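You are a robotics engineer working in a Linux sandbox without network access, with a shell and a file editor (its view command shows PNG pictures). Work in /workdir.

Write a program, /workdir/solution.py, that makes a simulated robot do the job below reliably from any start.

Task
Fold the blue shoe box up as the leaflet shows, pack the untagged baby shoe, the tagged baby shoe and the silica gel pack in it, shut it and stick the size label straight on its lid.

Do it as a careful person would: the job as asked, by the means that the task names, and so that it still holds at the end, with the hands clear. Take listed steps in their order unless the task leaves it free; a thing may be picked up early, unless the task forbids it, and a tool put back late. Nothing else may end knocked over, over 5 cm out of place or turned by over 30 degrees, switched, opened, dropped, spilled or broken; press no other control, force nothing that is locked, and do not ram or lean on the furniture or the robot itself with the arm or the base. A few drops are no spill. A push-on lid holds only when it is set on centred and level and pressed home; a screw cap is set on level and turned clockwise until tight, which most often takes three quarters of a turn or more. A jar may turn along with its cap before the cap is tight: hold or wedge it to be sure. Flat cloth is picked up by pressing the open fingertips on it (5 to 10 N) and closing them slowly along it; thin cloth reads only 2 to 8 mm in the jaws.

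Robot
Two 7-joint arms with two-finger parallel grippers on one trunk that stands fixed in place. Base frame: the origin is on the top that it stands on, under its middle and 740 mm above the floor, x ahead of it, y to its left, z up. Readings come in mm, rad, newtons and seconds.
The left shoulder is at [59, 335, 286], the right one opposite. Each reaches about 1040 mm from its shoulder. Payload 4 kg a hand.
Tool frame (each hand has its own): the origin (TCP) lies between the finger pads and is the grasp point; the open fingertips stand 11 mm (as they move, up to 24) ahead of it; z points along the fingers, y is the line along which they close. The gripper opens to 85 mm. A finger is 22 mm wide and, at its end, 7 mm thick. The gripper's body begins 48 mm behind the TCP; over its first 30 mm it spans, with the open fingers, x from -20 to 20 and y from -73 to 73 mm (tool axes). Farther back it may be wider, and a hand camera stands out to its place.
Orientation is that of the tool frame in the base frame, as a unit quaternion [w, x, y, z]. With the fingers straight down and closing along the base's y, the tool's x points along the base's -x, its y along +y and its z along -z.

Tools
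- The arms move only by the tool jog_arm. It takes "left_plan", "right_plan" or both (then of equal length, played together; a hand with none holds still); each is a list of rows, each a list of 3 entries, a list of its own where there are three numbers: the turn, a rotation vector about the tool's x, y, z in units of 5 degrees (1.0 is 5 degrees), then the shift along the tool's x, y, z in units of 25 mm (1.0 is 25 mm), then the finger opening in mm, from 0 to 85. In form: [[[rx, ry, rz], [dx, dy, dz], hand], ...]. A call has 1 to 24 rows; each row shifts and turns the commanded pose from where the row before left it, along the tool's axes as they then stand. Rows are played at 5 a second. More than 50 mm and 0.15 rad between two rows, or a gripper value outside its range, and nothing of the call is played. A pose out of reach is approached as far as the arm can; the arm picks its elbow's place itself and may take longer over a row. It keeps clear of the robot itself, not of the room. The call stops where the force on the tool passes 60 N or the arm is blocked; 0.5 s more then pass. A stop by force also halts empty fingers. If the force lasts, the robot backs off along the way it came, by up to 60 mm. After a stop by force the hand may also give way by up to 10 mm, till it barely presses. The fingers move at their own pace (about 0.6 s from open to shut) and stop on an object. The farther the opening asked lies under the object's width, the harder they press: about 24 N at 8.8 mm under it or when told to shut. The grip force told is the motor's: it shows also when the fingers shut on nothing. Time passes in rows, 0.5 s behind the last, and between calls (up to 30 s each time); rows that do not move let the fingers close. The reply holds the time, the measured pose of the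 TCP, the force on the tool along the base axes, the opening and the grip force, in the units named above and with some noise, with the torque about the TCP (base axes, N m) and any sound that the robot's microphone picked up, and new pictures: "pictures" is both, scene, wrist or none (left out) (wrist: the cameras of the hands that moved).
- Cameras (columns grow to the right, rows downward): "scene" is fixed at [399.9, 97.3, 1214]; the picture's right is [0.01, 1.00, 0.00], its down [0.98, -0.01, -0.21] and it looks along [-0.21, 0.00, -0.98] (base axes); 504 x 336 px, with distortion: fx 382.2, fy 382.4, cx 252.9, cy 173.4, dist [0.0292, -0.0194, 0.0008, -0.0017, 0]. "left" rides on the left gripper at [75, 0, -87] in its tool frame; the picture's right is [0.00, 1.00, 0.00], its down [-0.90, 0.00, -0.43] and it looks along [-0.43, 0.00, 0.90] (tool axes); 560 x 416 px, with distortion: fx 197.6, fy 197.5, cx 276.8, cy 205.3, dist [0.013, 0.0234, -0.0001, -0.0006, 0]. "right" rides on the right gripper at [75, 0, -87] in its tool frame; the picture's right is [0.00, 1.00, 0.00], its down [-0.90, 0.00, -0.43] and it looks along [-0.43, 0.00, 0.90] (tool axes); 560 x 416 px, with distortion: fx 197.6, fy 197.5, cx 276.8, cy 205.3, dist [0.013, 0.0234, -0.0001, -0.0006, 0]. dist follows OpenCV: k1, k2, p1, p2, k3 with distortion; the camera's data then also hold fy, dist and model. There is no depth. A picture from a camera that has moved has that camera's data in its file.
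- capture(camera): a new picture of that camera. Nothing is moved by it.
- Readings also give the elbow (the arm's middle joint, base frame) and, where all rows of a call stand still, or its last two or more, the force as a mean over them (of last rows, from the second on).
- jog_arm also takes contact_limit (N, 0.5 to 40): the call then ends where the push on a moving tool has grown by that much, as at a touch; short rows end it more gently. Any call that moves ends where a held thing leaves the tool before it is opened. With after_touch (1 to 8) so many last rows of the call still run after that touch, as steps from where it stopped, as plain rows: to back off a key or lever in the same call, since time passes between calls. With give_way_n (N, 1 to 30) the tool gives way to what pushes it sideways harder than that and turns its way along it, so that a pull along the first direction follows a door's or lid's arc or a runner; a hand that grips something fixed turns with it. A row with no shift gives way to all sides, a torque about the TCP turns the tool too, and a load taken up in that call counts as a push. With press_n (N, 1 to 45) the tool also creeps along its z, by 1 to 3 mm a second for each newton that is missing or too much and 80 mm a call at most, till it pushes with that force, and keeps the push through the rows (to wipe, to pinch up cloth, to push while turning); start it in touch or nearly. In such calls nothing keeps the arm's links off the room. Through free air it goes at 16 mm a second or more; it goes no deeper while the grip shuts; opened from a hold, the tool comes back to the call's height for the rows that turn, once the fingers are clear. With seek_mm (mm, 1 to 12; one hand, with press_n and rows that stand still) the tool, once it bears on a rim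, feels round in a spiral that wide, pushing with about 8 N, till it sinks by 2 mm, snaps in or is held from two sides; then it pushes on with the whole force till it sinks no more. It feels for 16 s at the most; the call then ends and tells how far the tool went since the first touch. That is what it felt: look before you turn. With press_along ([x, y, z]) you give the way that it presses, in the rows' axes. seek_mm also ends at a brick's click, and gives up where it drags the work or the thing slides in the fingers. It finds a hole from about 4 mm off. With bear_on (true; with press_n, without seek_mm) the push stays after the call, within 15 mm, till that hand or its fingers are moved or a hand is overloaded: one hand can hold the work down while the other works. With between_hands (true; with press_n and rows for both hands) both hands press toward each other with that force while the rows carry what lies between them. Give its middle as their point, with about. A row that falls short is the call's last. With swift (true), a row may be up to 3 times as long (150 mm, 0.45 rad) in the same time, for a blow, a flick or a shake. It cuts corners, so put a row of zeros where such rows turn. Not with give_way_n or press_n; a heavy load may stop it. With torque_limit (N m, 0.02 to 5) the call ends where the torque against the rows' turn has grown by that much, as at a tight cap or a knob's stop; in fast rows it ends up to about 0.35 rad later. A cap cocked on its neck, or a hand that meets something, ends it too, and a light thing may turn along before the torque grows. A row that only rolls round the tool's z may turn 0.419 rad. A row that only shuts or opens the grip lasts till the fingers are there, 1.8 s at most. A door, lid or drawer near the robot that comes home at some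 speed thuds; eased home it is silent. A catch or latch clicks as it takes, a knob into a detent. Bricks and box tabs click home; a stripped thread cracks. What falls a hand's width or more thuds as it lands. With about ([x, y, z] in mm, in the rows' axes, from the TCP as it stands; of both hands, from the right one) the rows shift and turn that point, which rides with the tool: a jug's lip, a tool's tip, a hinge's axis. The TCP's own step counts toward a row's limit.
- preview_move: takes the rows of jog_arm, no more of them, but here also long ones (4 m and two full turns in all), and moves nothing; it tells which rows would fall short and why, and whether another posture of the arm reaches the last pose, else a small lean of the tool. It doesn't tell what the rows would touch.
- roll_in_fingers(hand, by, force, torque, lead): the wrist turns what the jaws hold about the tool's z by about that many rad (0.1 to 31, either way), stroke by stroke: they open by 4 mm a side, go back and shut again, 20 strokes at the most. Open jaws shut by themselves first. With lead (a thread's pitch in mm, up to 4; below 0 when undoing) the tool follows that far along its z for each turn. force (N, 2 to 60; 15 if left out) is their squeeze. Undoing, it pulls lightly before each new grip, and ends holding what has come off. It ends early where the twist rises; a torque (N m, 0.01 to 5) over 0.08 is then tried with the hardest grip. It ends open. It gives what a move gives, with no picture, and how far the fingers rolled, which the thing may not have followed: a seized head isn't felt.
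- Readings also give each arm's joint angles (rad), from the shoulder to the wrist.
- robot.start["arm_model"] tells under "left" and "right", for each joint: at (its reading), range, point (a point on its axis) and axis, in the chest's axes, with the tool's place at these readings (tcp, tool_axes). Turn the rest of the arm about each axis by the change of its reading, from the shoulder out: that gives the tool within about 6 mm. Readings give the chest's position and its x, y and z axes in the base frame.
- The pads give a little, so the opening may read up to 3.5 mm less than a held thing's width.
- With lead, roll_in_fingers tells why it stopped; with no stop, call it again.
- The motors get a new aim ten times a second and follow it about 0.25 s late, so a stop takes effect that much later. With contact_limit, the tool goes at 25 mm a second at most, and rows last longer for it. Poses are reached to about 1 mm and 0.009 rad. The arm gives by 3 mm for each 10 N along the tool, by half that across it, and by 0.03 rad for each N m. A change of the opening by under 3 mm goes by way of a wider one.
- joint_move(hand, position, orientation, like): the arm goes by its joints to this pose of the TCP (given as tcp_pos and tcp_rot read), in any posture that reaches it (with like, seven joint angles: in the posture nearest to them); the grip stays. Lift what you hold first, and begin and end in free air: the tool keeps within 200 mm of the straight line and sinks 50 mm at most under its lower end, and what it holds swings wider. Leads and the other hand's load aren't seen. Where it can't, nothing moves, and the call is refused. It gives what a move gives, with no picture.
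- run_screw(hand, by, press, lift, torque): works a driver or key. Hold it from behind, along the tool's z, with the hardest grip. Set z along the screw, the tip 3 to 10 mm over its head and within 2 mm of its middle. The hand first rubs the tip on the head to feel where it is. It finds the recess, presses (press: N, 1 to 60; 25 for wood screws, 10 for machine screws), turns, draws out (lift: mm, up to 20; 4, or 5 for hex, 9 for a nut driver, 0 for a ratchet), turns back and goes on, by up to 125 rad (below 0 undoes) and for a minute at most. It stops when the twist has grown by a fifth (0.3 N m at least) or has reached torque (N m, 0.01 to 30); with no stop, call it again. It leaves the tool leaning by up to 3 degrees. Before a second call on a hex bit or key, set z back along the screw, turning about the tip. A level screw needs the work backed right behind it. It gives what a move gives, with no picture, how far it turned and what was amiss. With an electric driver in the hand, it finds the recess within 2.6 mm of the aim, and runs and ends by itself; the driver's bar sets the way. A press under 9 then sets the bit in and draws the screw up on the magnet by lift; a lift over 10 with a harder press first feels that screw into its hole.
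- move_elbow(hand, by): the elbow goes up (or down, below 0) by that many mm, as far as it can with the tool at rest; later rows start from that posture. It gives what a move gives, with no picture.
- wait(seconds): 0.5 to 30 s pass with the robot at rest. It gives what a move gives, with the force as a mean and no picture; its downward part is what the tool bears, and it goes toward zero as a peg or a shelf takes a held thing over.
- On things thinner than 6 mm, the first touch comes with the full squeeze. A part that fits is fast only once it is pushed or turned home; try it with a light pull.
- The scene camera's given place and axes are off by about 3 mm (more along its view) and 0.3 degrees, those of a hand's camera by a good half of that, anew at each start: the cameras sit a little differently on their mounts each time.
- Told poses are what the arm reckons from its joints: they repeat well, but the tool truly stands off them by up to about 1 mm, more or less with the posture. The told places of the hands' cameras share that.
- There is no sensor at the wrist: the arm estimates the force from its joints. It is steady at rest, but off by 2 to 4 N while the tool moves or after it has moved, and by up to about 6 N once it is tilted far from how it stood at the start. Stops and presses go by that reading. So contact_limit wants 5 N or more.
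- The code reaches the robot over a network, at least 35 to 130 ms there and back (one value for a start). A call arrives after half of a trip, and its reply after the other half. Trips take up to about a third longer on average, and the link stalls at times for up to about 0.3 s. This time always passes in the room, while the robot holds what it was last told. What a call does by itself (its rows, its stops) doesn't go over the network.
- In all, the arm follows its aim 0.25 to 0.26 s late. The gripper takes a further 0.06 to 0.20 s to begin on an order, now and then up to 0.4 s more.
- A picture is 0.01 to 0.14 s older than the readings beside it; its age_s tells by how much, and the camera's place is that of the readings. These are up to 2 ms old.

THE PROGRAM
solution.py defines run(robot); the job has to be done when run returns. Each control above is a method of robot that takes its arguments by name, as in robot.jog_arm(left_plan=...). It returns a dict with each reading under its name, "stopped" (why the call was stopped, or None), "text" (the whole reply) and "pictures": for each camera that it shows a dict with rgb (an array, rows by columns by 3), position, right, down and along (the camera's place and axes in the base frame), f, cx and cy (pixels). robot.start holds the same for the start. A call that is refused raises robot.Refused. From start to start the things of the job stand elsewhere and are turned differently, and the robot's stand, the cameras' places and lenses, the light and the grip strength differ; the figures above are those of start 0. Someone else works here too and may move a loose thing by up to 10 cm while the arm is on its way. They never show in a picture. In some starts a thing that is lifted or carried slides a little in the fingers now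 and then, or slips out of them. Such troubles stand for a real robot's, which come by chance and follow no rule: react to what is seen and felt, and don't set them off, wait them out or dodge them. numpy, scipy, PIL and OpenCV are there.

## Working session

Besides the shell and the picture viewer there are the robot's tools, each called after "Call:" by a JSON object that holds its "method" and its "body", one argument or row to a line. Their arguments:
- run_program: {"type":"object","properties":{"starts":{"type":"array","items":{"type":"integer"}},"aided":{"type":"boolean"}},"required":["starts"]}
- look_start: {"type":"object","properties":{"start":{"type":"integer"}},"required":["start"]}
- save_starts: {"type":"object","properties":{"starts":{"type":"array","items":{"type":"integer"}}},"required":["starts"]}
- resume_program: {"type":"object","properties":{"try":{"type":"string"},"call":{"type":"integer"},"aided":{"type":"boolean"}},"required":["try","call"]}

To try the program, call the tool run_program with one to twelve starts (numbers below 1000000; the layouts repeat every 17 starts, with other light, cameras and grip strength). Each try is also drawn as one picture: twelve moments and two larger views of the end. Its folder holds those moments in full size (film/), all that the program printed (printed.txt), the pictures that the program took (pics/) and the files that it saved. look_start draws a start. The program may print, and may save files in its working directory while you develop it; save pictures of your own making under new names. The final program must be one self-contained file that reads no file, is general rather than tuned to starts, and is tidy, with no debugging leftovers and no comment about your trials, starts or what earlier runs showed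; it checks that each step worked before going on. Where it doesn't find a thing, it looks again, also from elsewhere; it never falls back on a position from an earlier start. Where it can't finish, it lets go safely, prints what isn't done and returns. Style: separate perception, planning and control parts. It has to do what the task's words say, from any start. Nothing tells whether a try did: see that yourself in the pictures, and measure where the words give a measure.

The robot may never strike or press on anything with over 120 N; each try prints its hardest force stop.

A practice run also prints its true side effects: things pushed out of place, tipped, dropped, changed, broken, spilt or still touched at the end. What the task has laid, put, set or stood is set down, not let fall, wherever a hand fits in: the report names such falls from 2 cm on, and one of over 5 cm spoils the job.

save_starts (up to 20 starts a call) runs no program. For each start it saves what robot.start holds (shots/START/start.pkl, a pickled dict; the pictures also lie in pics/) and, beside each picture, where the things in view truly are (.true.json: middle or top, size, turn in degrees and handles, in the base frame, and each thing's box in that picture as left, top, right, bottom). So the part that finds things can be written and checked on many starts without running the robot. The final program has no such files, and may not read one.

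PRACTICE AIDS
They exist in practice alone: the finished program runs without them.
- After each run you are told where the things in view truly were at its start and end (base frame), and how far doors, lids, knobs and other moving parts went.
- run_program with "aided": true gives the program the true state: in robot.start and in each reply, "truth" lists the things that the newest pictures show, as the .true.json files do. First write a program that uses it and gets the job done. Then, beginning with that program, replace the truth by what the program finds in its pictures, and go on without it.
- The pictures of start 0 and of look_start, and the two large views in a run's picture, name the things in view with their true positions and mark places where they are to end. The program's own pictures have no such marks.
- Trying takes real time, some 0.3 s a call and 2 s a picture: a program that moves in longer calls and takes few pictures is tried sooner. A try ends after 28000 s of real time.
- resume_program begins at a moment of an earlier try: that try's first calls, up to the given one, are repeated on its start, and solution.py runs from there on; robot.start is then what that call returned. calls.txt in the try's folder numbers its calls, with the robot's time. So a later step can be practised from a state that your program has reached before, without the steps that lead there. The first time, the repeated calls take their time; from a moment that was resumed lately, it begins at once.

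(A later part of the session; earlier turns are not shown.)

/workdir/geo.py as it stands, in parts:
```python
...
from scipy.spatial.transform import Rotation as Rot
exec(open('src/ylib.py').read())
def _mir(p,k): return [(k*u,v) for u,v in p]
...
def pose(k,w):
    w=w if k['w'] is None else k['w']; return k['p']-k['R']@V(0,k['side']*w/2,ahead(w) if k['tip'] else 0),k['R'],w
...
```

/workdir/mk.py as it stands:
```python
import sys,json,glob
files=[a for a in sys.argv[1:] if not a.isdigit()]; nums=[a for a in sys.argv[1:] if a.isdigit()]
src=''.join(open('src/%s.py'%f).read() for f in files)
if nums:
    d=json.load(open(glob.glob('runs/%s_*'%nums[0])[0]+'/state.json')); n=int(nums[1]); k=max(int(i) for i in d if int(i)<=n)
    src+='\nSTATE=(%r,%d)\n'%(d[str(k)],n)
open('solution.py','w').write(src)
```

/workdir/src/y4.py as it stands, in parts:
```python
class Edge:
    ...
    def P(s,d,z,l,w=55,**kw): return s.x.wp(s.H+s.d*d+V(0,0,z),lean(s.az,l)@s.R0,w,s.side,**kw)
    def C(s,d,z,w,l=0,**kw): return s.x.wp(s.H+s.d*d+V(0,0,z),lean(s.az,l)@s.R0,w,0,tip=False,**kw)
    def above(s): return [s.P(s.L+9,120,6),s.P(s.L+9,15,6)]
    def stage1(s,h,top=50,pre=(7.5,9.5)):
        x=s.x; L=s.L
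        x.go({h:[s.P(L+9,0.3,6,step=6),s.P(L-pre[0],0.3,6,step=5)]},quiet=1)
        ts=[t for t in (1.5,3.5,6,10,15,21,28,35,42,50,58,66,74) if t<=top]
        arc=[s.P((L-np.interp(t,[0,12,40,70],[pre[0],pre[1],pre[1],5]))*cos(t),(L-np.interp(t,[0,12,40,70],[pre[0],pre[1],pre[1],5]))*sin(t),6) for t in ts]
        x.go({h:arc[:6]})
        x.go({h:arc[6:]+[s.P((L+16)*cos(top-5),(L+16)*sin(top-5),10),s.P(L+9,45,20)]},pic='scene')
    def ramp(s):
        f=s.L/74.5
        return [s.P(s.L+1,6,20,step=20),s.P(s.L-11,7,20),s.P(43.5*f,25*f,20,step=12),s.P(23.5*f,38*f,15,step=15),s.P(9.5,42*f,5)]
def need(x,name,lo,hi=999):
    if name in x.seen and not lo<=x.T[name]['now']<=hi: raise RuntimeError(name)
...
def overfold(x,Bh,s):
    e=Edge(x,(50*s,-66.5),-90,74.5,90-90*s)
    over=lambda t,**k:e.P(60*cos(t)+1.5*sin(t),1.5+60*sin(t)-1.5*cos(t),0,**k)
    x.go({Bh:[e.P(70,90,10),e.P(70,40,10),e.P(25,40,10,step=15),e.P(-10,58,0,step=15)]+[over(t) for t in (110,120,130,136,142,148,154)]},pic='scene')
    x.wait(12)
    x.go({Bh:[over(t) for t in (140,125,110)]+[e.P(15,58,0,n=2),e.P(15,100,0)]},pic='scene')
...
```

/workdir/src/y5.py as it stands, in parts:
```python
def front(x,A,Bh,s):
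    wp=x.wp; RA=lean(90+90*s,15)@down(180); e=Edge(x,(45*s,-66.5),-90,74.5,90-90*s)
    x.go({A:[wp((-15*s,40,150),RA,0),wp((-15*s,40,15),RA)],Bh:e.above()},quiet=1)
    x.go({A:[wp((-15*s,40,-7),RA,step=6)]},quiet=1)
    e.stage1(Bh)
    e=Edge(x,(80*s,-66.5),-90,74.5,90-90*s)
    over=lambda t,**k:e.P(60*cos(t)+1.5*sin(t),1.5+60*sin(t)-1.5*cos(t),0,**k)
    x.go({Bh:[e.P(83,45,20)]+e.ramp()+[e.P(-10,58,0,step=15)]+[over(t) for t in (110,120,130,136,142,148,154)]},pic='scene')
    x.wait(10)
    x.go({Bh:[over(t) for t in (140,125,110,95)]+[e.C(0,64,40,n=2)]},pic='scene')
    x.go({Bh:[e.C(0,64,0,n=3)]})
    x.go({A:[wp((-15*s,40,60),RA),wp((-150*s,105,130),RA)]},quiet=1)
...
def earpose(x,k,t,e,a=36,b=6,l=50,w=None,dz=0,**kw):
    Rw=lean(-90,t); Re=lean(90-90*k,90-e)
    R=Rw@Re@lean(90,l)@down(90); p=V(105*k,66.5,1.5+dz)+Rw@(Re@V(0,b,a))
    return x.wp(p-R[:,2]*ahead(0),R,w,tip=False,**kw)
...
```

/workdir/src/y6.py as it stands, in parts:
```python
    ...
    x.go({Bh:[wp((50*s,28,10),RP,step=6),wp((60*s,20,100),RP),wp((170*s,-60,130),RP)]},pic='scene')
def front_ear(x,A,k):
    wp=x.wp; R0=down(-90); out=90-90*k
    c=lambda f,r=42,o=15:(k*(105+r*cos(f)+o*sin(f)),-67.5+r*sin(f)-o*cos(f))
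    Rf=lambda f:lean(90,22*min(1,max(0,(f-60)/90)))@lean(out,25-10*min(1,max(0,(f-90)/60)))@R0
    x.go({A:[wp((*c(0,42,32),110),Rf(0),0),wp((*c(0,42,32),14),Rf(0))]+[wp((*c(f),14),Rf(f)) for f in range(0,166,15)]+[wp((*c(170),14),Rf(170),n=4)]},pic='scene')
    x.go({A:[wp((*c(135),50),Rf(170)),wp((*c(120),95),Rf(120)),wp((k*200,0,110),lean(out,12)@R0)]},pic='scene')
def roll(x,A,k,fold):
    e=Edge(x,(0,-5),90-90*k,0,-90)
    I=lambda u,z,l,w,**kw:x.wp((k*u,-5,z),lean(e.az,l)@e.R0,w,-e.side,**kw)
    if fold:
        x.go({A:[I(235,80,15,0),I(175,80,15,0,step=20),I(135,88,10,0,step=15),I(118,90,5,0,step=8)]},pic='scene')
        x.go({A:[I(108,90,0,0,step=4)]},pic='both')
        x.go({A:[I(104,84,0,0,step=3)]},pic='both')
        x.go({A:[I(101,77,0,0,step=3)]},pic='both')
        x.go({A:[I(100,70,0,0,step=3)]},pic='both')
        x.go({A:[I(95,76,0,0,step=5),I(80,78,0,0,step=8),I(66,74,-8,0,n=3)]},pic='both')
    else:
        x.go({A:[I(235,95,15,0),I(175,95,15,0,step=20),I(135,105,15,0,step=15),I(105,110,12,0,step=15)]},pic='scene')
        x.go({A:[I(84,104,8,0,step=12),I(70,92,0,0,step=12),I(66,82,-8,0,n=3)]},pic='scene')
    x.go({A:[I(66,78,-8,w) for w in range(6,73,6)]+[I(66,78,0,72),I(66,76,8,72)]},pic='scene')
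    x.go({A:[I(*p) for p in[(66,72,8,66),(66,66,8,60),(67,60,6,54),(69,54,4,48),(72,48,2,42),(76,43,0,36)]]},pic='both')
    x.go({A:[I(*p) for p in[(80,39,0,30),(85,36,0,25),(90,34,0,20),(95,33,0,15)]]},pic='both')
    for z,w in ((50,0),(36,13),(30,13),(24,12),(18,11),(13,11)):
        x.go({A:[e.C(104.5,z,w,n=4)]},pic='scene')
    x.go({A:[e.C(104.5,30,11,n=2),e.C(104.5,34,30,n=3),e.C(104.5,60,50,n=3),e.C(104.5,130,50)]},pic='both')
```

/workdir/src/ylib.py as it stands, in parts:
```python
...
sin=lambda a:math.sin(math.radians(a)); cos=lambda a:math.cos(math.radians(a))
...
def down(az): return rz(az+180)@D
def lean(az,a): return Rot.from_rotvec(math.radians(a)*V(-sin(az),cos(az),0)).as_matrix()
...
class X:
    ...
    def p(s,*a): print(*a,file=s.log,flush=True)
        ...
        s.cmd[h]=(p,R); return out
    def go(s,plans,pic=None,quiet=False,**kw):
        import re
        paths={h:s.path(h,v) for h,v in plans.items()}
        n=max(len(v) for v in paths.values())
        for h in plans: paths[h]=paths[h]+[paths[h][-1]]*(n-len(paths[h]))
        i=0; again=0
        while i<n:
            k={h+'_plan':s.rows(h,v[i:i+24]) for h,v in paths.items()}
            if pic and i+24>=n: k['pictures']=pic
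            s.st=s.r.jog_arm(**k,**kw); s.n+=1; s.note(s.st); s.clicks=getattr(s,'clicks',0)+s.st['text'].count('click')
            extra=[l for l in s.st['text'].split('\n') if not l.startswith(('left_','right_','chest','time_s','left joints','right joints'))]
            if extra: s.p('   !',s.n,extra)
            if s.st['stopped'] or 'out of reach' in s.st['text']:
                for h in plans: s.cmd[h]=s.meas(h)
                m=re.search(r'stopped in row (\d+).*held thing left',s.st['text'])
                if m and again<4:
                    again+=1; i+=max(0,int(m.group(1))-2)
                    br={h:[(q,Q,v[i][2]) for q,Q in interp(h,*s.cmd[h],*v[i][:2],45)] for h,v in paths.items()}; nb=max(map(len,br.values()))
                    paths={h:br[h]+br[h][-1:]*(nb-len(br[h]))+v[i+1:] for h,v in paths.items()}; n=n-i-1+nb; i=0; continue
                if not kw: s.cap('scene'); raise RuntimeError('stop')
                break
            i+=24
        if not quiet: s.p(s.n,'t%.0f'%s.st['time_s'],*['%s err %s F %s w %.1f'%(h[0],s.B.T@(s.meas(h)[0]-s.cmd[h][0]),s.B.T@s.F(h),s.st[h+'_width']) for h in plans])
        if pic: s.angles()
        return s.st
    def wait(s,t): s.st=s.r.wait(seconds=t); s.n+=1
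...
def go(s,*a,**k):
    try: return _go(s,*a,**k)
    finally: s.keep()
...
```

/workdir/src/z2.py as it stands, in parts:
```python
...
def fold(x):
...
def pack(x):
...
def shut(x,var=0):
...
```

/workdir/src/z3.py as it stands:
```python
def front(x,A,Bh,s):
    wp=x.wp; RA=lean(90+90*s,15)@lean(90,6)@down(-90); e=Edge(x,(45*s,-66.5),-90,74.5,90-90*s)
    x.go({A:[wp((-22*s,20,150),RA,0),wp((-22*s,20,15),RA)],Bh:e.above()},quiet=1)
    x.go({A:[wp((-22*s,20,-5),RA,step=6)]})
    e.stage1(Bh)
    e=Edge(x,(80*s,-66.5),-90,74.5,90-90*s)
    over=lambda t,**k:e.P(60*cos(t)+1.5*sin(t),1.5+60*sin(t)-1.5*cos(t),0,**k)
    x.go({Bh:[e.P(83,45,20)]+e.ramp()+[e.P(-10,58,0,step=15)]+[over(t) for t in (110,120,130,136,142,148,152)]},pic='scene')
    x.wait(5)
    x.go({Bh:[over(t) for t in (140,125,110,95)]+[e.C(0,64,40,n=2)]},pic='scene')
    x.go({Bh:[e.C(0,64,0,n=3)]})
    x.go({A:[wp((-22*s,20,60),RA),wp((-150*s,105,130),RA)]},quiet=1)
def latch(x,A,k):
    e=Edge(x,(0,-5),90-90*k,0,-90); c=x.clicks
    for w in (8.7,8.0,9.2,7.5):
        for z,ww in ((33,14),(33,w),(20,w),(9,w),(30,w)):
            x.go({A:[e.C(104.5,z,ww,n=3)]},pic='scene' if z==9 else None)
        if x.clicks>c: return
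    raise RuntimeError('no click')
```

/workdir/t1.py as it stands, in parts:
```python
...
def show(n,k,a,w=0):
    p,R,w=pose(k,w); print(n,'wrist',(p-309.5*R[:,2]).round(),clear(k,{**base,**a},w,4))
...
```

View /workdir/runs/046_start50/film.png

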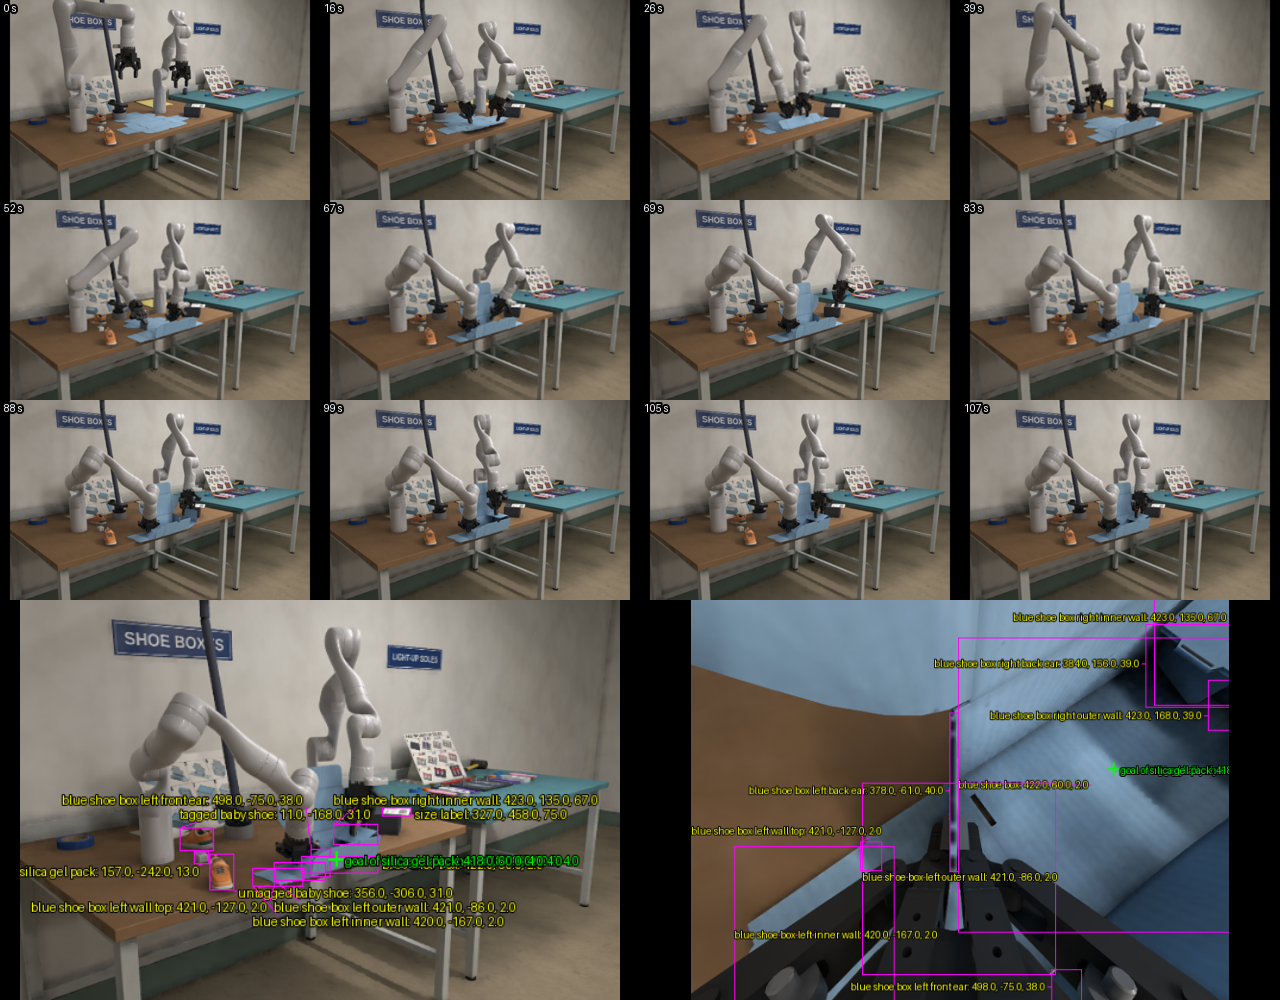

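```bash
cd /workdir && python - <<'E'
s=open('src/ylib.py').read()
s=s.replace("def go(s,plans,pic=None,quiet=False,**kw):","def go(s,plans,pic=None,quiet=False,soft=False,**kw):").replace("if not kw: s.cap","if not kw and not soft: s.cap")
open('src/ylib.py','w').write(s)
s=open('src/z3.py').read()
s=s.replace("x.wait(5)","x.wait(12)").replace("142,148,152)","142,148,154)").replace("pic='scene' if z==9 else None)","pic='scene' if z==9 else None,soft=True)")
s+='''
def front_ear(x,A,k):
    wp=x.wp; R0=down(-90); out=90-90*k
    c=lambda f,r=42,o=15:(k*(105+r*cos(f)+o*sin(f)),-67.5+r*sin(f)-o*cos(f))
    Rf=lambda f:lean(90,8*min(1,max(0,(f-60)/90)))@lean(out,25)@R0
    x.go({A:[wp((*c(0,42,32),110),Rf(0),0),wp((*c(0,42,32),16),Rf(0))]+[wp((*c(f),16),Rf(f)) for f in range(0,151,15)]+[wp((*c(162),15),Rf(170),n=4)]},pic='scene')
    x.go({A:[wp((*c(f),15),Rf(f)) for f in (145,130,115,100,85,70)]+[wp((*c(70,42,25),95),Rf(70)),wp((k*200,0,110),lean(out,12)@R0)]},pic='scene')
def back(x,A,Bh,s):
    wp=x.wp; k=-s; RB=down(90-90*s); e=Edge(x,(105*k,97),90-90*k,63,90); RP=lean(-90,15)@down(-90); T=x.T_back
    x.go({Bh:[wp((80*s,-66.5,64),RB,25,tip=False,n=2),wp((80*s,-66.5,95),RB,25),wp((50*s,28,95),RP,0),wp((50*s,28,12),RP),wp((50*s,28,-3),RP,step=6)],A:e.above()})
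    e.stage1(A)
    at=lambda *a,**kw:earpose(x,k,*a,**kw)
    x.go({A:e.ramp()+[e.C(0,56,20,n=2),at(0,90),at(0,90,w=0,n=3)]})
    x.go({A:[at(t,90) for t in (3,7,12,18,25,33,41,48)]})
    x.go({A:[at(t,e) for t,e in ((55,85),(62,78),(68,71),(74,64),(79,58),(85,55),(T,55))]},pic='scene'); need(x,'back wall',75)
    x.go({A:[at(T,55,dz=-9,step=4)]})
    x.go({Bh:[wp((50*s,28,10),RP,step=6),wp((60*s,20,100),RP),wp((170*s,-60,130),RP)]},pic='scene')
def roll(x,A,k):
    e=Edge(x,(0,-5),90-90*k,0,-90)
    I=lambda u,z,l,w,**kw:x.wp((k*u,-5,z),lean(e.az,l)@e.R0,w,-e.side,**kw)
    x.go({A:[I(235,95,15,0),I(175,95,15,0,step=20),I(135,105,15,0,step=15),I(105,110,12,0,step=15)]},quiet=1)
    x.go({A:[I(84,104,8,0,step=12),I(70,92,0,0,step=12),I(66,82,-8,0,n=3)]},quiet=1)
    x.go({A:[I(66,82,-8,w) for w in range(6,73,6)]+[I(66,80,0,72),I(66,78,8,72)]},pic='scene')
    if x.early: P=[(66,78,12,62),(66,77,12,53),(66,76,12,45),(66,72,10,44),(66,66,8,44),(67,60,6,43),(69,54,4,41),(72,48,2,38),(76,43,0,34)]
    else: P=[(66,72,8,66),(66,66,8,60),(67,60,6,54),(69,54,4,48),(72,48,2,42),(76,43,0,36)]
    x.go({A:[I(*p) for p in P[:-3]]},pic='scene',soft=True)
    x.go({A:[I(*p) for p in P[-3:]]},pic='scene',soft=True)
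    x.go({A:[I(*p) for p in[(80,39,0,30),(85,36,0,25),(90,34,0,20),(95,33,0,15)]]},pic='scene',soft=True)
'''
open('src/z3.py','w').write(s)
E
cat > src/m.py <<'E'
def run(robot):
    x=X(robot); var={1190:0,915:1,1533:2,1021:3}.get(int(robot.start['pictures']['scene']['position'][0]),4)
    x.early=var!=3; x.T_back=94
    try:
        fold(x)
        if var in (0,2): pack(x)
        shut(x)
    except RuntimeError as e: x.p('ABORT',e)
E
cat > show.sh <<'E'
# usage: show.sh rundir [from-call] 
awk -v f=${2:-0} '{n=$1; if($1=="ANG"||$1=="!")n=$2; if(n+0>=f||n+0==0)print}' runs/$1/log.txt | sed -E 's/ [a-z]+=-?[012]\b//g; s/ +/ /g; s/\.0\b//g; s/stops so far[^,]*,//; s/the force on the tool passed its limit/force/; s/\(the readings.*//; s/; the commanded pose.*//' | cut -c1-190
E
python mk.py ylib y4 y5 y7 z1 z2 z3 m
```

```text
(no output)
```

Call:
{"method": "run_program", "body": {
  "starts": [16,33,50,67],
  "aided": true
}}

```text
start 16: the program ran to its end; ended at 216 s after 99 calls; force stops 0; side effects: shoebox right side is still touched; shoebox right inner is still touched; picture: runs/047_start16/film.png
truly, at the start (base frame, mm): blue shoe box middle [276.0, 90.0, 2.0], turned 88.0 degrees; untagged baby shoe middle [356.0, -306.0, 31.0], turned -113.0 degrees; blue shoe box inside top [272.0, 90.0, 3.0], turned 88.0 degrees; tagged baby shoe middle [11.0, -168.0, 31.0], turned 103.0 degrees; silica gel pack middle [157.0, -242.0, 13.0], turned 171.0 degrees; size label middle [327.0, 458.0, 75.0], turned 124.0 degrees; shoe strap middle [363.0, -309.0, 46.0], turned to -0.0 degrees (shut 0.0, open 110.0); blue shoe box front wall middle [380.0, 87.0, 2.0], turned to 0.0 degrees (shut 90.0, open 0.0); blue shoe box right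 front ear middle [382.0, 222.0, 2.0], turned to -0.0 degrees (shut 90.0, open 0.0); blue shoe box left front ear middle [375.0, -48.0, 2.0], turned to -0.0 degrees (shut 90.0, open 0.0); blue shoe box right outer wall middle [280.0, 236.0, 2.0], turned to -0.0 degrees (shut 90.0, open 0.0); blue shoe box left inner wall middle [270.0, -137.0, 2.0], turned to 0.0 degrees (shut 90.0, open 0.0); blue shoe box right wall top middle [281.0, 277.0, 2.0], turned to 0.0 degrees (shut 90.0, open 0.0); blue shoe box left wall top middle [271.0, -97.0, 2.0], turned to 0.0 degrees (shut 90.0, open 0.0); blue shoe box right inner wall middle [282.0, 317.0, 2.0], turned to 0.0 degrees (shut 90.0, open 0.0); blue shoe box left outer wall middle [272.0, -56.0, 2.0], turned to -0.0 degrees (shut 90.0, open 0.0)
truly, at the end (base frame, mm): blue shoe box middle [324.0, 60.0, 2.0], turned 90.0 degrees; untagged baby shoe middle [356.0, -306.0, 31.0], turned -113.0 degrees; blue shoe box inside top [320.0, 60.0, 3.0], turned 90.0 degrees; tagged baby shoe middle [11.0, -168.0, 31.0], turned 103.0 degrees; silica gel pack middle [157.0, -242.0, 13.0], turned 171.0 degrees; size label middle [327.0, 458.0, 75.0], turned 124.0 degrees; blue shoe box right inner wall middle [325.0, 162.0, 42.0], turned to 108.2 degrees (shut 90.0, open 0.0); blue shoe box right outer wall middle [325.0, 168.0, 39.0], turned to 90.0 degrees (shut 90.0, open 0.0); blue shoe box right wall top middle [325.0, 165.0, 78.0], turned to 72.0 degrees (shut 90.0, open 0.0); blue shoe box right back ear middle [284.0, 165.0, 41.0], turned to 89.6 degrees (shut 90.0, open 0.0); blue shoe box right front ear middle [365.0, 164.0, 41.0], turned to 89.6 degrees (shut 90.0, open 0.0); blue shoe box left back ear middle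 [283.0, -50.0, 41.0], turned to 81.0 degrees (shut 90.0, open 0.0); blue shoe box left outer wall middle [323.0, -86.0, 2.0], turned to 0.0 degrees (shut 90.0, open 0.0); blue shoe box left front ear middle [416.0, -66.0, 35.0], turned to -48.8 degrees (shut 90.0, open 0.0); blue shoe box left wall top middle [323.0, -127.0, 2.0], turned to 0.9 degrees (shut 90.0, open 0.0); blue shoe box right lid wing middle [243.0, 186.0, 141.0], turned to 0.2 degrees (shut 90.0, open 0.0)
truly, parts that move: shoe strap turns from 0 (shut) to 110 (open) degrees: -0 at the start, -0 to -0 on the way, -0 at the end; blue shoe box front wall turns from 90 (shut) to 0 (open) degrees: 0 at the start, 0 to 145.9 on the way, 84.3 at the end; blue shoe box right front ear turns from 90 (shut) to 0 (open) degrees: -0 at the start, -25.6 to 162.7 on the way, 89.6 at the end; blue shoe box left front ear turns from 90 (shut) to 0 (open) degrees: -0 at the start, -49.2 to -0 on the way, -48.8 at the end; blue shoe box right outer wall turns from 90 (shut) to 0 (open) degrees: -0 at the start, -0 to 91.1 on the way, 90 at the end; blue shoe box left inner wall turns from 90 (shut) to 0 (open) degrees: 0 at the start, 0 to 1 on the way, 1 at the end; blue shoe box right wall top turns from 90 (shut) to 0 (open) degrees: 0 at the start, -0.4 to 83.7 on the way, 72 at the end; blue shoe box left wall top turns from 90 (shut) to 0 (open) degrees: 0 at the start, 0 to 3 on the way, 0.9 at the end

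start 33: the program ran to its end; ended at 215 s after 96 calls; force stops 0; side effects: shoebox right side is still touched; shoebox right inner is still touched; picture: runs/047_start33/film.png
truly, at the start (base frame, mm): blue shoe box middle [276.0, 90.0, 2.0], turned 88.0 degrees; untagged baby shoe middle [356.0, -306.0, 31.0], turned -113.0 degrees; blue shoe box inside top [272.0, 90.0, 3.0], turned 88.0 degrees; tagged baby shoe middle [11.0, -168.0, 31.0], turned 103.0 degrees; silica gel pack middle [157.0, -242.0, 13.0], turned 171.0 degrees; size label middle [327.0, 458.0, 75.0], turned 124.0 degrees; shoe strap middle [363.0, -309.0, 46.0], turned to -0.0 degrees (shut 0.0, open 110.0); blue shoe box front wall middle [380.0, 87.0, 2.0], turned to 0.0 degrees (shut 90.0, open 0.0); blue shoe box right front ear middle [382.0, 222.0, 2.0], turned to -0.0 degrees (shut 90.0, open 0.0); blue shoe box left front ear middle [375.0, -48.0, 2.0], turned to -0.0 degrees (shut 90.0, open 0.0); blue shoe box left inner wall middle [270.0, -137.0, 2.0], turned to 0.0 degrees (shut 90.0, open 0.0); blue shoe box left wall top middle [271.0, -97.0, 2.0], turned to 0.0 degrees (shut 90.0, open 0.0); blue shoe box right outer wall middle [280.0, 236.0, 2.0], turned to -0.0 degrees (shut 90.0, open 0.0); blue shoe box left outer wall middle [272.0, -56.0, 2.0], turned to -0.0 degrees (shut 90.0, open 0.0); blue shoe box right wall top middle [281.0, 277.0, 2.0], turned to 0.0 degrees (shut 90.0, open 0.0); blue shoe box right inner wall middle [282.0, 317.0, 2.0], turned to 0.0 degrees (shut 90.0, open 0.0)
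truly, at the end (base frame, mm): blue shoe box middle [326.0, 60.0, 2.0], turned 90.0 degrees; untagged baby shoe middle [356.0, -306.0, 31.0], turned -113.0 degrees; blue shoe box inside top [322.0, 60.0, 3.0], turned 90.0 degrees; tagged baby shoe middle [11.0, -168.0, 31.0], turned 103.0 degrees; silica gel pack middle [157.0, -242.0, 13.0], turned 171.0 degrees; size label middle [327.0, 458.0, 75.0], turned 124.0 degrees; blue shoe box right inner wall middle [327.0, 161.0, 40.0], turned to 97.5 degrees (shut 90.0, open 0.0); blue shoe box right outer wall middle [327.0, 168.0, 39.0], turned to 89.7 degrees (shut 90.0, open 0.0); blue shoe box right wall top middle [327.0, 165.0, 77.0], turned to 82.9 degrees (shut 90.0, open 0.0); blue shoe box right back ear middle [286.0, 165.0, 41.0], turned to 89.6 degrees (shut 90.0, open 0.0); blue shoe box right front ear middle [367.0, 165.0, 41.0], turned to 89.6 degrees (shut 90.0, open 0.0); blue shoe box left back ear middle [285.0, -50.0, 41.0], turned to 80.9 degrees (shut 90.0, open 0.0); blue shoe box left outer wall middle [326.0, -86.0, 2.0], turned to 0.0 degrees (shut 90.0, open 0.0); blue shoe box left front ear middle [416.0, -68.0, 36.0], turned to -42.1 degrees (shut 90.0, open 0.0); blue shoe box left wall top middle [325.0, -127.0, 2.0], turned to 0.8 degrees (shut 90.0, open 0.0); blue shoe box right lid wing middle [246.0, 185.0, 141.0], turned to 0.1 degrees (shut 90.0, open 0.0)
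truly, parts that move: shoe strap turns from 0 (shut) to 110 (open) degrees: -0 at the start, -0 to -0 on the way, -0 at the end; blue shoe box front wall turns from 90 (shut) to 0 (open) degrees: 0 at the start, 0 to 144.5 on the way, 84.2 at the end; blue shoe box right front ear turns from 90 (shut) to 0 (open) degrees: -0 at the start, -21.7 to 156.2 on the way, 89.6 at the end; blue shoe box left front ear turns from 90 (shut) to 0 (open) degrees: -0 at the start, -42.2 to -0 on the way, -42.1 at the end; blue shoe box left inner wall turns from 90 (shut) to 0 (open) degrees: 0 at the start, 0 to 0.4 on the way, 0.4 at the end; blue shoe box left wall top turns from 90 (shut) to 0 (open) degrees: 0 at the start, 0 to 0.9 on the way, 0.8 at the end; blue shoe box right outer wall turns from 90 (shut) to 0 (open) degrees: -0 at the start, -0 to 90.4 on the way, 89.7 at the end; blue shoe box left outer wall turns from 90 (shut) to 0 (open) degrees: -0 at the start, -1.7 to 0.2 on the way, 0 at the end

start 50: the program ran to its end; ended at 219 s after 97 calls; force stops 2, the hardest at 70 N; side effects: shoebox right side is still touched; shoebox right inner is still touched; picture: runs/047_start50/film.png
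truly, at the start (base frame, mm): blue shoe box middle [276.0, 90.0, 2.0], turned 88.0 degrees; untagged baby shoe middle [356.0, -306.0, 31.0], turned -113.0 degrees; blue shoe box inside top [272.0, 90.0, 3.0], turned 88.0 degrees; tagged baby shoe middle [11.0, -168.0, 31.0], turned 103.0 degrees; silica gel pack middle [157.0, -242.0, 13.0], turned 171.0 degrees; size label middle [327.0, 458.0, 75.0], turned 124.0 degrees; blue shoe box right front ear middle [382.0, 222.0, 2.0], turned to -0.0 degrees (shut 90.0, open 0.0); blue shoe box front wall middle [380.0, 87.0, 2.0], turned to 0.0 degrees (shut 90.0, open 0.0); blue shoe box right outer wall middle [280.0, 236.0, 2.0], turned to -0.0 degrees (shut 90.0, open 0.0); shoe strap middle [363.0, -309.0, 46.0], turned to -0.0 degrees (shut 0.0, open 110.0); blue shoe box right wall top middle [281.0, 277.0, 2.0], turned to 0.0 degrees (shut 90.0, open 0.0); blue shoe box left front ear middle [375.0, -48.0, 2.0], turned to -0.0 degrees (shut 90.0, open 0.0); blue shoe box right inner wall middle [282.0, 317.0, 2.0], turned to 0.0 degrees (shut 90.0, open 0.0); blue shoe box right back ear middle [177.0, 228.0, 2.0], turned to 0.0 degrees (shut 90.0, open 0.0); blue shoe box back wall middle [172.0, 93.0, 2.0], turned to -0.0 degrees (shut 90.0, open 0.0); blue shoe box left outer wall middle [272.0, -56.0, 2.0], turned to -0.0 degrees (shut 90.0, open 0.0)
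truly, at the end (base frame, mm): blue shoe box middle [327.0, 59.0, 2.0], turned 90.0 degrees; untagged baby shoe middle [356.0, -306.0, 31.0], turned -113.0 degrees; blue shoe box inside top [323.0, 59.0, 3.0], turned 90.0 degrees; tagged baby shoe middle [11.0, -168.0, 31.0], turned 103.0 degrees; silica gel pack middle [157.0, -242.0, 13.0], turned 171.0 degrees; size label middle [327.0, 458.0, 75.0], turned 124.0 degrees; blue shoe box right inner wall middle [327.0, 161.0, 42.0], turned to 107.2 degrees (shut 90.0, open 0.0); blue shoe box right outer wall middle [327.0, 168.0, 39.0], turned to 89.9 degrees (shut 90.0, open 0.0); blue shoe box right wall top middle [327.0, 164.0, 78.0], turned to 73.0 degrees (shut 90.0, open 0.0); blue shoe box right back ear middle [287.0, 165.0, 41.0], turned to 89.6 degrees (shut 90.0, open 0.0); blue shoe box left back ear middle [285.0, -51.0, 41.0], turned to 78.6 degrees (shut 90.0, open 0.0); blue shoe box right front ear middle [368.0, 164.0, 41.0], turned to 89.6 degrees (shut 90.0, open 0.0); blue shoe box left outer wall middle [326.0, -87.0, 2.0], turned to 0.0 degrees (shut 90.0, open 0.0); blue shoe box left front ear middle [418.0, -67.0, 35.0], turned to -44.6 degrees (shut 90.0, open 0.0); blue shoe box left wall top middle [326.0, -127.0, 2.0], turned to 0.9 degrees (shut 90.0, open 0.0); blue shoe box right lid wing middle [245.0, 185.0, 141.0], turned to 0.2 degrees (shut 90.0, open 0.0)
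truly, parts that move: blue shoe box right front ear turns from 90 (shut) to 0 (open) degrees: -0 at the start, -20.9 to 155.8 on the way, 89.6 at the end; blue shoe box front wall turns from 90 (shut) to 0 (open) degrees: 0 at the start, 0 to 144.2 on the way, 83.8 at the end; blue shoe box right outer wall turns from 90 (shut) to 0 (open) degrees: -0 at the start, -0 to 90.4 on the way, 89.9 at the end; shoe strap turns from 0 (shut) to 110 (open) degrees: -0 at the start, -0 to -0 on the way, -0 at the end; blue shoe box right wall top turns from 90 (shut) to 0 (open) degrees: 0 at the start, -1.1 to 79.6 on the way, 73 at the end; blue shoe box left front ear turns from 90 (shut) to 0 (open) degrees: -0 at the start, -44.8 to -0 on the way, -44.6 at the end; blue shoe box right inner wall turns from 90 (shut) to 0 (open) degrees: 0 at the start, 0 to 123.5 on the way, 107.2 at the end; blue shoe box right back ear turns from 90 (shut) to 0 (open) degrees: 0 at the start, 0 to 166.9 on the way, 89.6 at the end

start 67: the program ran to its end; ended at 66 s after 20 calls; force stops 0; side effects: shoebox front is still touched; shoebox left front ear is still touched; picture: runs/047_start67/film.png
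truly, at the start (base frame, mm): blue shoe box middle [276.0, 90.0, 2.0], turned 88.0 degrees; untagged baby shoe middle [356.0, -306.0, 31.0], turned -113.0 degrees; blue shoe box inside top [272.0, 90.0, 3.0], turned 88.0 degrees; tagged baby shoe middle [11.0, -168.0, 31.0], turned 103.0 degrees; silica gel pack middle [157.0, -242.0, 13.0], turned 171.0 degrees; size label middle [327.0, 458.0, 75.0], turned 124.0 degrees; shoe strap middle [363.0, -309.0, 46.0], turned to -0.0 degrees (shut 0.0, open 110.0); blue shoe box left front ear middle [375.0, -48.0, 2.0], turned to -0.0 degrees (shut 90.0, open 0.0); blue shoe box left inner wall middle [270.0, -137.0, 2.0], turned to 0.0 degrees (shut 90.0, open 0.0); blue shoe box left wall top middle [271.0, -97.0, 2.0], turned to 0.0 degrees (shut 90.0, open 0.0); blue shoe box right front ear middle [382.0, 222.0, 2.0], turned to -0.0 degrees (shut 90.0, open 0.0); blue shoe box left outer wall middle [272.0, -56.0, 2.0], turned to -0.0 degrees (shut 90.0, open 0.0); blue shoe box front wall middle [380.0, 87.0, 2.0], turned to 0.0 degrees (shut 90.0, open 0.0); blue shoe box right outer wall middle [280.0, 236.0, 2.0], turned to -0.0 degrees (shut 90.0, open 0.0); blue shoe box right wall top middle [281.0, 277.0, 2.0], turned to 0.0 degrees (shut 90.0, open 0.0); blue shoe box right inner wall middle [282.0, 317.0, 2.0], turned to 0.0 degrees (shut 90.0, open 0.0)
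truly, at the end (base frame, mm): blue shoe box middle [274.0, 91.0, 2.0], turned 89.0 degrees; untagged baby shoe middle [356.0, -306.0, 31.0], turned -113.0 degrees; blue shoe box inside top [270.0, 91.0, 3.0], turned 89.0 degrees; tagged baby shoe middle [11.0, -168.0, 31.0], turned 103.0 degrees; silica gel pack middle [157.0, -242.0, 13.0], turned 171.0 degrees; size label middle [327.0, 458.0, 75.0], turned 124.0 degrees; blue shoe box front wall middle [378.0, 89.0, 2.0], turned to -0.0 degrees (shut 90.0, open 0.0); blue shoe box left front ear middle [374.0, -46.0, 2.0], turned to -0.1 degrees (shut 90.0, open 0.0); blue shoe box right front ear middle [379.0, 224.0, 2.0], turned to 0.0 degrees (shut 90.0, open 0.0); blue shoe box left outer wall middle [272.0, -55.0, 2.0], turned to -0.0 degrees (shut 90.0, open 0.0); blue shoe box left wall top middle [271.0, -96.0, 2.0], turned to -0.0 degrees (shut 90.0, open 0.0); blue shoe box left inner wall middle [270.0, -136.0, 2.0], turned to 0.0 degrees (shut 90.0, open 0.0); blue shoe box right outer wall middle [277.0, 237.0, 2.0], turned to 0.0 degrees (shut 90.0, open 0.0); blue shoe box right wall top middle [277.0, 278.0, 2.0], turned to -0.0 degrees (shut 90.0, open 0.0); blue shoe box back wall middle [170.0, 93.0, 2.0], turned to -0.0 degrees (shut 90.0, open 0.0); blue shoe box left back ear middle [169.0, -42.0, 2.0], turned to 0.0 degrees (shut 90.0, open 0.0)
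truly, parts that move: shoe strap turns from 0 (shut) to 110 (open) degrees: -0 at the start, -0 to -0 on the way, -0 at the end; blue shoe box left front ear turns from 90 (shut) to 0 (open) degrees: -0 at the start, -0.1 to -0 on the way, -0.1 at the end; blue shoe box left inner wall turns from 90 (shut) to 0 (open) degrees: 0 at the start, 0 to 0.1 on the way, 0 at the end; blue shoe box left wall top turns from 90 (shut) to 0 (open) degrees: 0 at the start, 0 to 0 on the way, -0 at the end; blue shoe box right front ear turns from 90 (shut) to 0 (open) degrees: -0 at the start, -0 to -0 on the way, 0 at the end; blue shoe box left outer wall turns from 90 (shut) to 0 (open) degrees: -0 at the start, -0 to -0 on the way, -0 at the end; blue shoe box front wall turns from 90 (shut) to 0 (open) degrees: 0 at the start, 0 to 1 on the way, -0 at the end; blue shoe box right outer wall turns from 90 (shut) to 0 (open) degrees: -0 at the start, -0 to -0 on the way, 0 at the end
```

```bash
cd /workdir; sh show.sh 047_start16 20
```

```text
20 t65 r err [ 0.7 -0.3 6.8] F [ 0.9 4.9 10.5] w 4
 ANG 20 bw=85 fw=86 lfe=-11 low=-3 lwt=3 rfe=-11 box [420, 61, 3] 90 1
21 t66 r err [ 0.6 -0.1 13.5] F [-2.8 7. 26.1] w 4.4
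22 t68 l err [0.5 0. 0.1] F [-1. 0.6 1.3] w 0
 ANG 22 bw=84 fw=86 lfe=-11 rfe=-11 box [420, 61, 2] 90 0
24 t75 l err [-0. -0.3 0.6] F [ 0.6 -0.6 -0.1] w 0
 ANG 24 bw=84 fw~=87 lfe=-11 rbe=164 box [420, 62, 2] 90 0
25 t76 l err [0.9 0.2 0. ] F [-0.6 1.3 1. ] w 0
 ANG 25 bw=84 fw~=87 lfe=-11 rfe=-11 box [420, 62, 2] 90 0
26 t81 l err [ 0.3 0.6 -0.6] F [0.8 0.7 1. ] w 0
 ANG 26 bw~=84 fw=82 lfe=-11 rbe=88 rfe=163 box [417, 61, 2] 92 0
27 t84 l err [-0.2 0.3 -0. ] F [-1. 0.7 0.8] w 0
 ANG 27 bw~=84 fw~=81 lfe=-11 rbe=88 rfe=83 box [417, 61, 2] 92 0
28 t85 l err [ 0.5 0.6 -0.1] F [-0.5 0.2 0.9] w 54.8
30 t89 l err [5.2 0.5 0.1] F [9.9 0.6 0. ] w 56.4
31 t91 l err [-0.2 0.8 -0. ] F [-2.6 0.7 0.2] w 55.2
 ANG 31 bw=84 fw~=81 lfe=-11 rbe=88 riw=16 box [417, 61, 2] 92 0
32 t94 l err [1. 1.1 0.9] F [3.4 0. 1.5] w 55.6
 ANG 32 bw~=84 fw~=81 lfe=-11 rbe=88 rfe=83 riw=53 row=19 rwt=14 box [417, 61, 2] 92 0
33 t97 l err [ 1.1 -0.4 5.3] F [ 4.1 2. 12.8] w 13.6
 ANG 33 bw~=84 fw~=81 lfe=-11 rbe=88 rfe=87 riw=32 row=76 rwt=3 box [417, 61, 2] 92 0
34 t99 l err [-0.2 0.6 0. ] F [-0.1 -0.6 0.6] w 0
 ANG 34 bw=84 fw=81 lfe=-11 riw=32 box [417, 61, 2] 92 0
37 t108 l err [-0.3 0.7 0.6] F [-2.2 0.3 3. ] w 72.4
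 ANG 37 bw~=84 fw~=81 lfe=-11 rbe=89 rfe=89 riw=90 row=87 rwt=10 box [417, 61, 2] 92 0
38 t110 l err [0.8 0.2 0.8] F [1.3 2. 4.6] w 42.8
 ANG 38 bw~=84 fw~=81 lfe=-11 rbe=98 rfe=96 riw=109 row=91 rwt=11 box [417, 61, 2] 91 0
 ! 39 ['stopped in row 3 (left hand): the held thing left the tool
40 t113 l err [ 1.1 -0.3 2.4] F [3.1 1.1 5.9] w 35.2
 ANG 40 bw~=85 fw=81 lfe=-11 low=-3 rbe=90 rfe=90 riw=130 row=90 rwt=10 box [418, 61, 3] 91 1
41 t114 l err [-0.6 -0.8 7. ] F [ 1.3 3.1 13.6] w 19.6
 ANG 41 bw~=85 fw=81 lfe=-11 low=-3 rbe=90 rfe=90 riw=126 row=90 rwt=37 box [418, 61, 3] 91 1
42 t116 l err [ 0.1 -2.5 6.3] F [ 1.5 -1.4 11.5] w 15.6
43 t117 l err [ 1.8 -2.3 3.9] F [ 4.2 -2.2 8. ] w 11.2
44 t118 l err [ 1.7 -1.9 12.7] F [ 6.5 2.4 27.1] w 10.8
45 t119 l err [ 1.5 -2.4 22.5] F [ 7.3 7.9 51.3] w 10.4
 ANG 45 bw~=85 fw=83 lfe=-11 low=-3 rbe=90 rfe=90 riw=113 row=90 rwt=66 box [418, 61, 3] 91 1
46 t121 l err [ 1.8 -2.1 2. ] F [ 3.2 -2.4 3.6] w 10
47 t122 l err [-0.3 -0.6 0.4] F [ 1.5 -2.9 0.4] w 14.4
48 t123 l err [2. 0.1 0.4] F [ 4.3 -0.8 2.2] w 9.6
49 t124 l err [ 1.8 0. 13.3] F [ 7.6 4.8 29.8] w 9.6
50 t125 l err [ 1.6 -0.3 23.6] F [10.9 11.3 53.8] w 9.6
 ANG 50 bw~=85 fw=83 lfe=-11 low=-3 rbe=90 rfe=90 riw=117 row=90 rwt=63 box [418, 60, 3] 91 1
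51 t127 l err [ 1.5 -0.5 2.6] F [5.9 0.1 7. ] w 9.6
52 t128 l err [-0.4 0.5 0.1] F [ 0.7 -1.2 1.1] w 14.4
53 t129 l err [1.6 0.6 0.1] F [2.9 0.1 1.6] w 10
54 t130 l err [ 1.4 0. 11.6] F [ 5.2 5.7 27.4] w 10
 ! 55 ['heard: click, click']
55 t131 l err [ 0.9 -0.6 21. ] F [ 7.1 11.8 49.2] w 10.4
 ANG 55 bw~=85 fw=84 lfe=-11 low=-4 rbe=90 rfe=90 riw=99 row=90 rwt=81 box [419, 61, 3] 91 1
 ! 56 ['stopped in row 1 (left hand): the held thing left the tool
57 t133 l err [ 1. -0.6 0.4] F [2.9 1.4 6.8] w 9.6
58 t136 l err [ 0.4 -0.6 -1.4] F [ 2.3 -0.7 -0.8] w 9.6
59 t141 r err [-1.3 -0.4 16.9] F [ 0.3 -0.6 1.1] w 24
 ANG 59 bw~=84 fw~=85 lfe=-49 rbe=90 rfe=90 riw=105 row=90 rwt=75 box [419, 59, 2] 89 0
60 t146 r err [-6.6 1.3 14.1] F [ 0.6 -0.3 -0.3] w 0
 ANG 60 bw=84 fw=84 rbe=90 rfe=90 riw=105 row=90 rwt=75 box [419, 59, 2] 90 0
61 t148 l err [ 0.4 -0.2 -1.1] F [-0.9 -0.9 -0.6] w 9.2 r err [-7.5 1.3 12.2] F [ 0.8 -0.3 0.1] w 0
 ANG 61 bw=84 fw=84 rbe=90 rfe=90 riw=105 row=90 rwt=75 box [324, 60, 2] 90 0
62 t149 l err [ 0.2 -0.2 1.4] F [-0.4 2.5 10.9] w 9.2
63 t153 r err [-4.9 0.7 17.1] F [ 0. -2.2 2.1] w 0
 ANG 63 bw=84 fw~=84 lbe=155 rbe=90 rfe=90 riw=105 row=90 rwt=75 box [322, 60, 2] 89 0
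65 t159 r err [-2.1 1. 18. ] F [0.6 2. 1. ] w 0
 ANG 65 bw~=84 fw=84 lbe=81 lfe=-49 rbe=90 rfe=90 riw=105 row=90 rwt=75 box [324, 60, 2] 90 0
66 t162 r err [-7.2 1.1 12. ] F [ 0. -1. 0.1] w 0
 ANG 66 bw=84 fw=84 rbe=90 rfe=90 riw=105 row=90 rwt=75 box [324, 60, 2] 90 0
67 t163 r err [-2.9 -1.6 8.5] F [-0.5 0.2 -0.5] w 55.6
69 t167 r err [-3.3 -1.2 9.9] F [ 0.6 0. -0.5] w 55.6
70 t169 r err [-3.9 -0.3 9.2] F [-0.2 0.2 0.2] w 55.6
 ANG 70 bw=84 fw=84 rbe=90 rfe=90 riw=106 row=90 rwt=74 box [324, 60, 2] 90 0
71 t173 r err [-4.8 0.8 13.5] F [1. 0.6 0.3] w 55.6
 ANG 71 bw~=84 fw~=84 lbe=81 rbe=90 rfe=90 riw=106 row=90 rwt=74 box [324, 60, 2] 90 0
72 t175 r err [-6.9 3.4 15.4] F [-0.6 -0.3 -0.1] w 10
 ANG 72 bw=84 fw=84 lbe=81 rbe=90 rfe=90 riw=106 row=90 rwt=74 box [324, 60, 2] 90 0
73 t178 r err [-8.9 1.5 8.4] F [ 1.3 1.8 -0.3] w 0
 ANG 73 bw=84 fw=84 rbe=90 rfe=90 riw=106 row=90 rwt=74 box [324, 60, 2] 90 0
76 t186 r err [-4.7 2.2 15.8] F [1. 0. 0.7] w 72
 ANG 76 bw~=84 fw~=84 lbe=81 lfe=-49 rbe=90 rfe=90 riw=107 row=90 rwt=74 box [324, 60, 2] 90 0
77 t189 r err [-4.5 1.8 16.7] F [-0.2 0.4 0.8] w 43.6
 ANG 77 bw~=84 fw~=84 lbe=81 lfe=-49 rbe=90 rfe=90 riw=107 row=90 rwt=74 box [324, 60, 2] 90 0
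78 t190 r err [-4.1 0.4 17. ] F [0.7 0.8 1.1] w 34.4
 ANG 78 bw~=84 fw~=84 lbe=81 lfe=-49 rbe=90 rfe=90 riw=107 row=90 rwt=73 box [324, 60, 2] 90 0
79 t191 r err [-3.4 1.1 15.8] F [0.5 0.7 1.3] w 15.2
 ANG 79 bw~=84 fw~=84 lbe=81 lfe=-49 rbe=90 rfe=90 riw=107 row=90 rwt=73 box [324, 60, 2] 90 0
80 t193 r err [-3.2 0.8 15.7] F [ 1.9 -0.3 1.3] w 14.4
81 t194 r err [-3.2 0.9 15.7] F [1.5 0. 0.9] w 8.4
82 t195 r err [-2.2 0.2 16.2] F [1.2 1.2 0.6] w 8.4
83 t196 r err [-1.8 0.4 18.8] F [-0.4 1.4 9.1] w 8.8
 ANG 83 bw~=84 fw~=84 lbe=81 lfe=-49 rbe=90 rfe=90 riw=107 row=90 rwt=73 box [325, 60, 2] 90 0
84 t198 r err [-2.8 0.6 16. ] F [ 0.3 0.4 -0.5] w 8.4
85 t199 r err [-2.4 0.8 16.6] F [ 1.5 0. -0.4] w 13.6
86 t200 r err [-2.4 0.8 16.5] F [ 2.1 -0.5 0.4] w 7.2
87 t201 r err [-2.3 0.5 16.4] F [ 1.3 -0.1 1.9] w 7.2
88 t202 r err [-1.3 -0.1 18.6] F [ 0.6 -0.2 6.5] w 7.2
 ANG 88 bw~=84 fw~=84 lbe=81 lfe=-49 rbe=90 rfe=90 riw=108 row=90 rwt=73 box [324, 60, 2] 90 0
89 t204 r err [-2.9 0.7 16. ] F [ 0.9 0. -1.5] w 7.2
90 t205 r err [-2.2 0.4 15.3] F [ 0.3 0. -0.2] w 14
91 t206 r err [-2.1 0.2 16.4] F [ 0.3 -0.2 0.9] w 8.4
92 t207 r err [-2. 0.3 15.9] F [-0.9 0.2 1. ] w 8.4
93 t208 r err [-1.6 -0. 18.7] F [0.3 0.7 8. ] w 8.4
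 ANG 93 bw~=84 fw~=84 lbe=81 lfe=-49 rbe=90 rfe=90 riw=108 row=90 rwt=72 box [324, 60, 2] 90 0
94 t210 r err [-2.1 0.6 16.5] F [-0.2 0.5 0.2] w 8.4
95 t211 r err [-2.2 0.6 16.8] F [-0.4 0.9 -0.6] w 14.4
96 t212 r err [-2.3 0.6 16.7] F [ 0.6 0.1 -0.4] w 6.8
97 t214 r err [-1.9 0.5 15.7] F [1.1 0.3 0.6] w 6.8
98 t215 r err [-1.4 -0. 18.7] F [-0. 1.9 8.7] w 6.8
 ANG 98 bw~=84 fw~=84 lbe=81 lfe=-49 rbe=90 rfe=90 riw=108 row=90 rwt=72 box [324, 60, 2] 90 0
99 t216 r err [-2.1 0.5 16.1] F [ 1. 1.3 -1.3] w 6.8
ABORT no click
```

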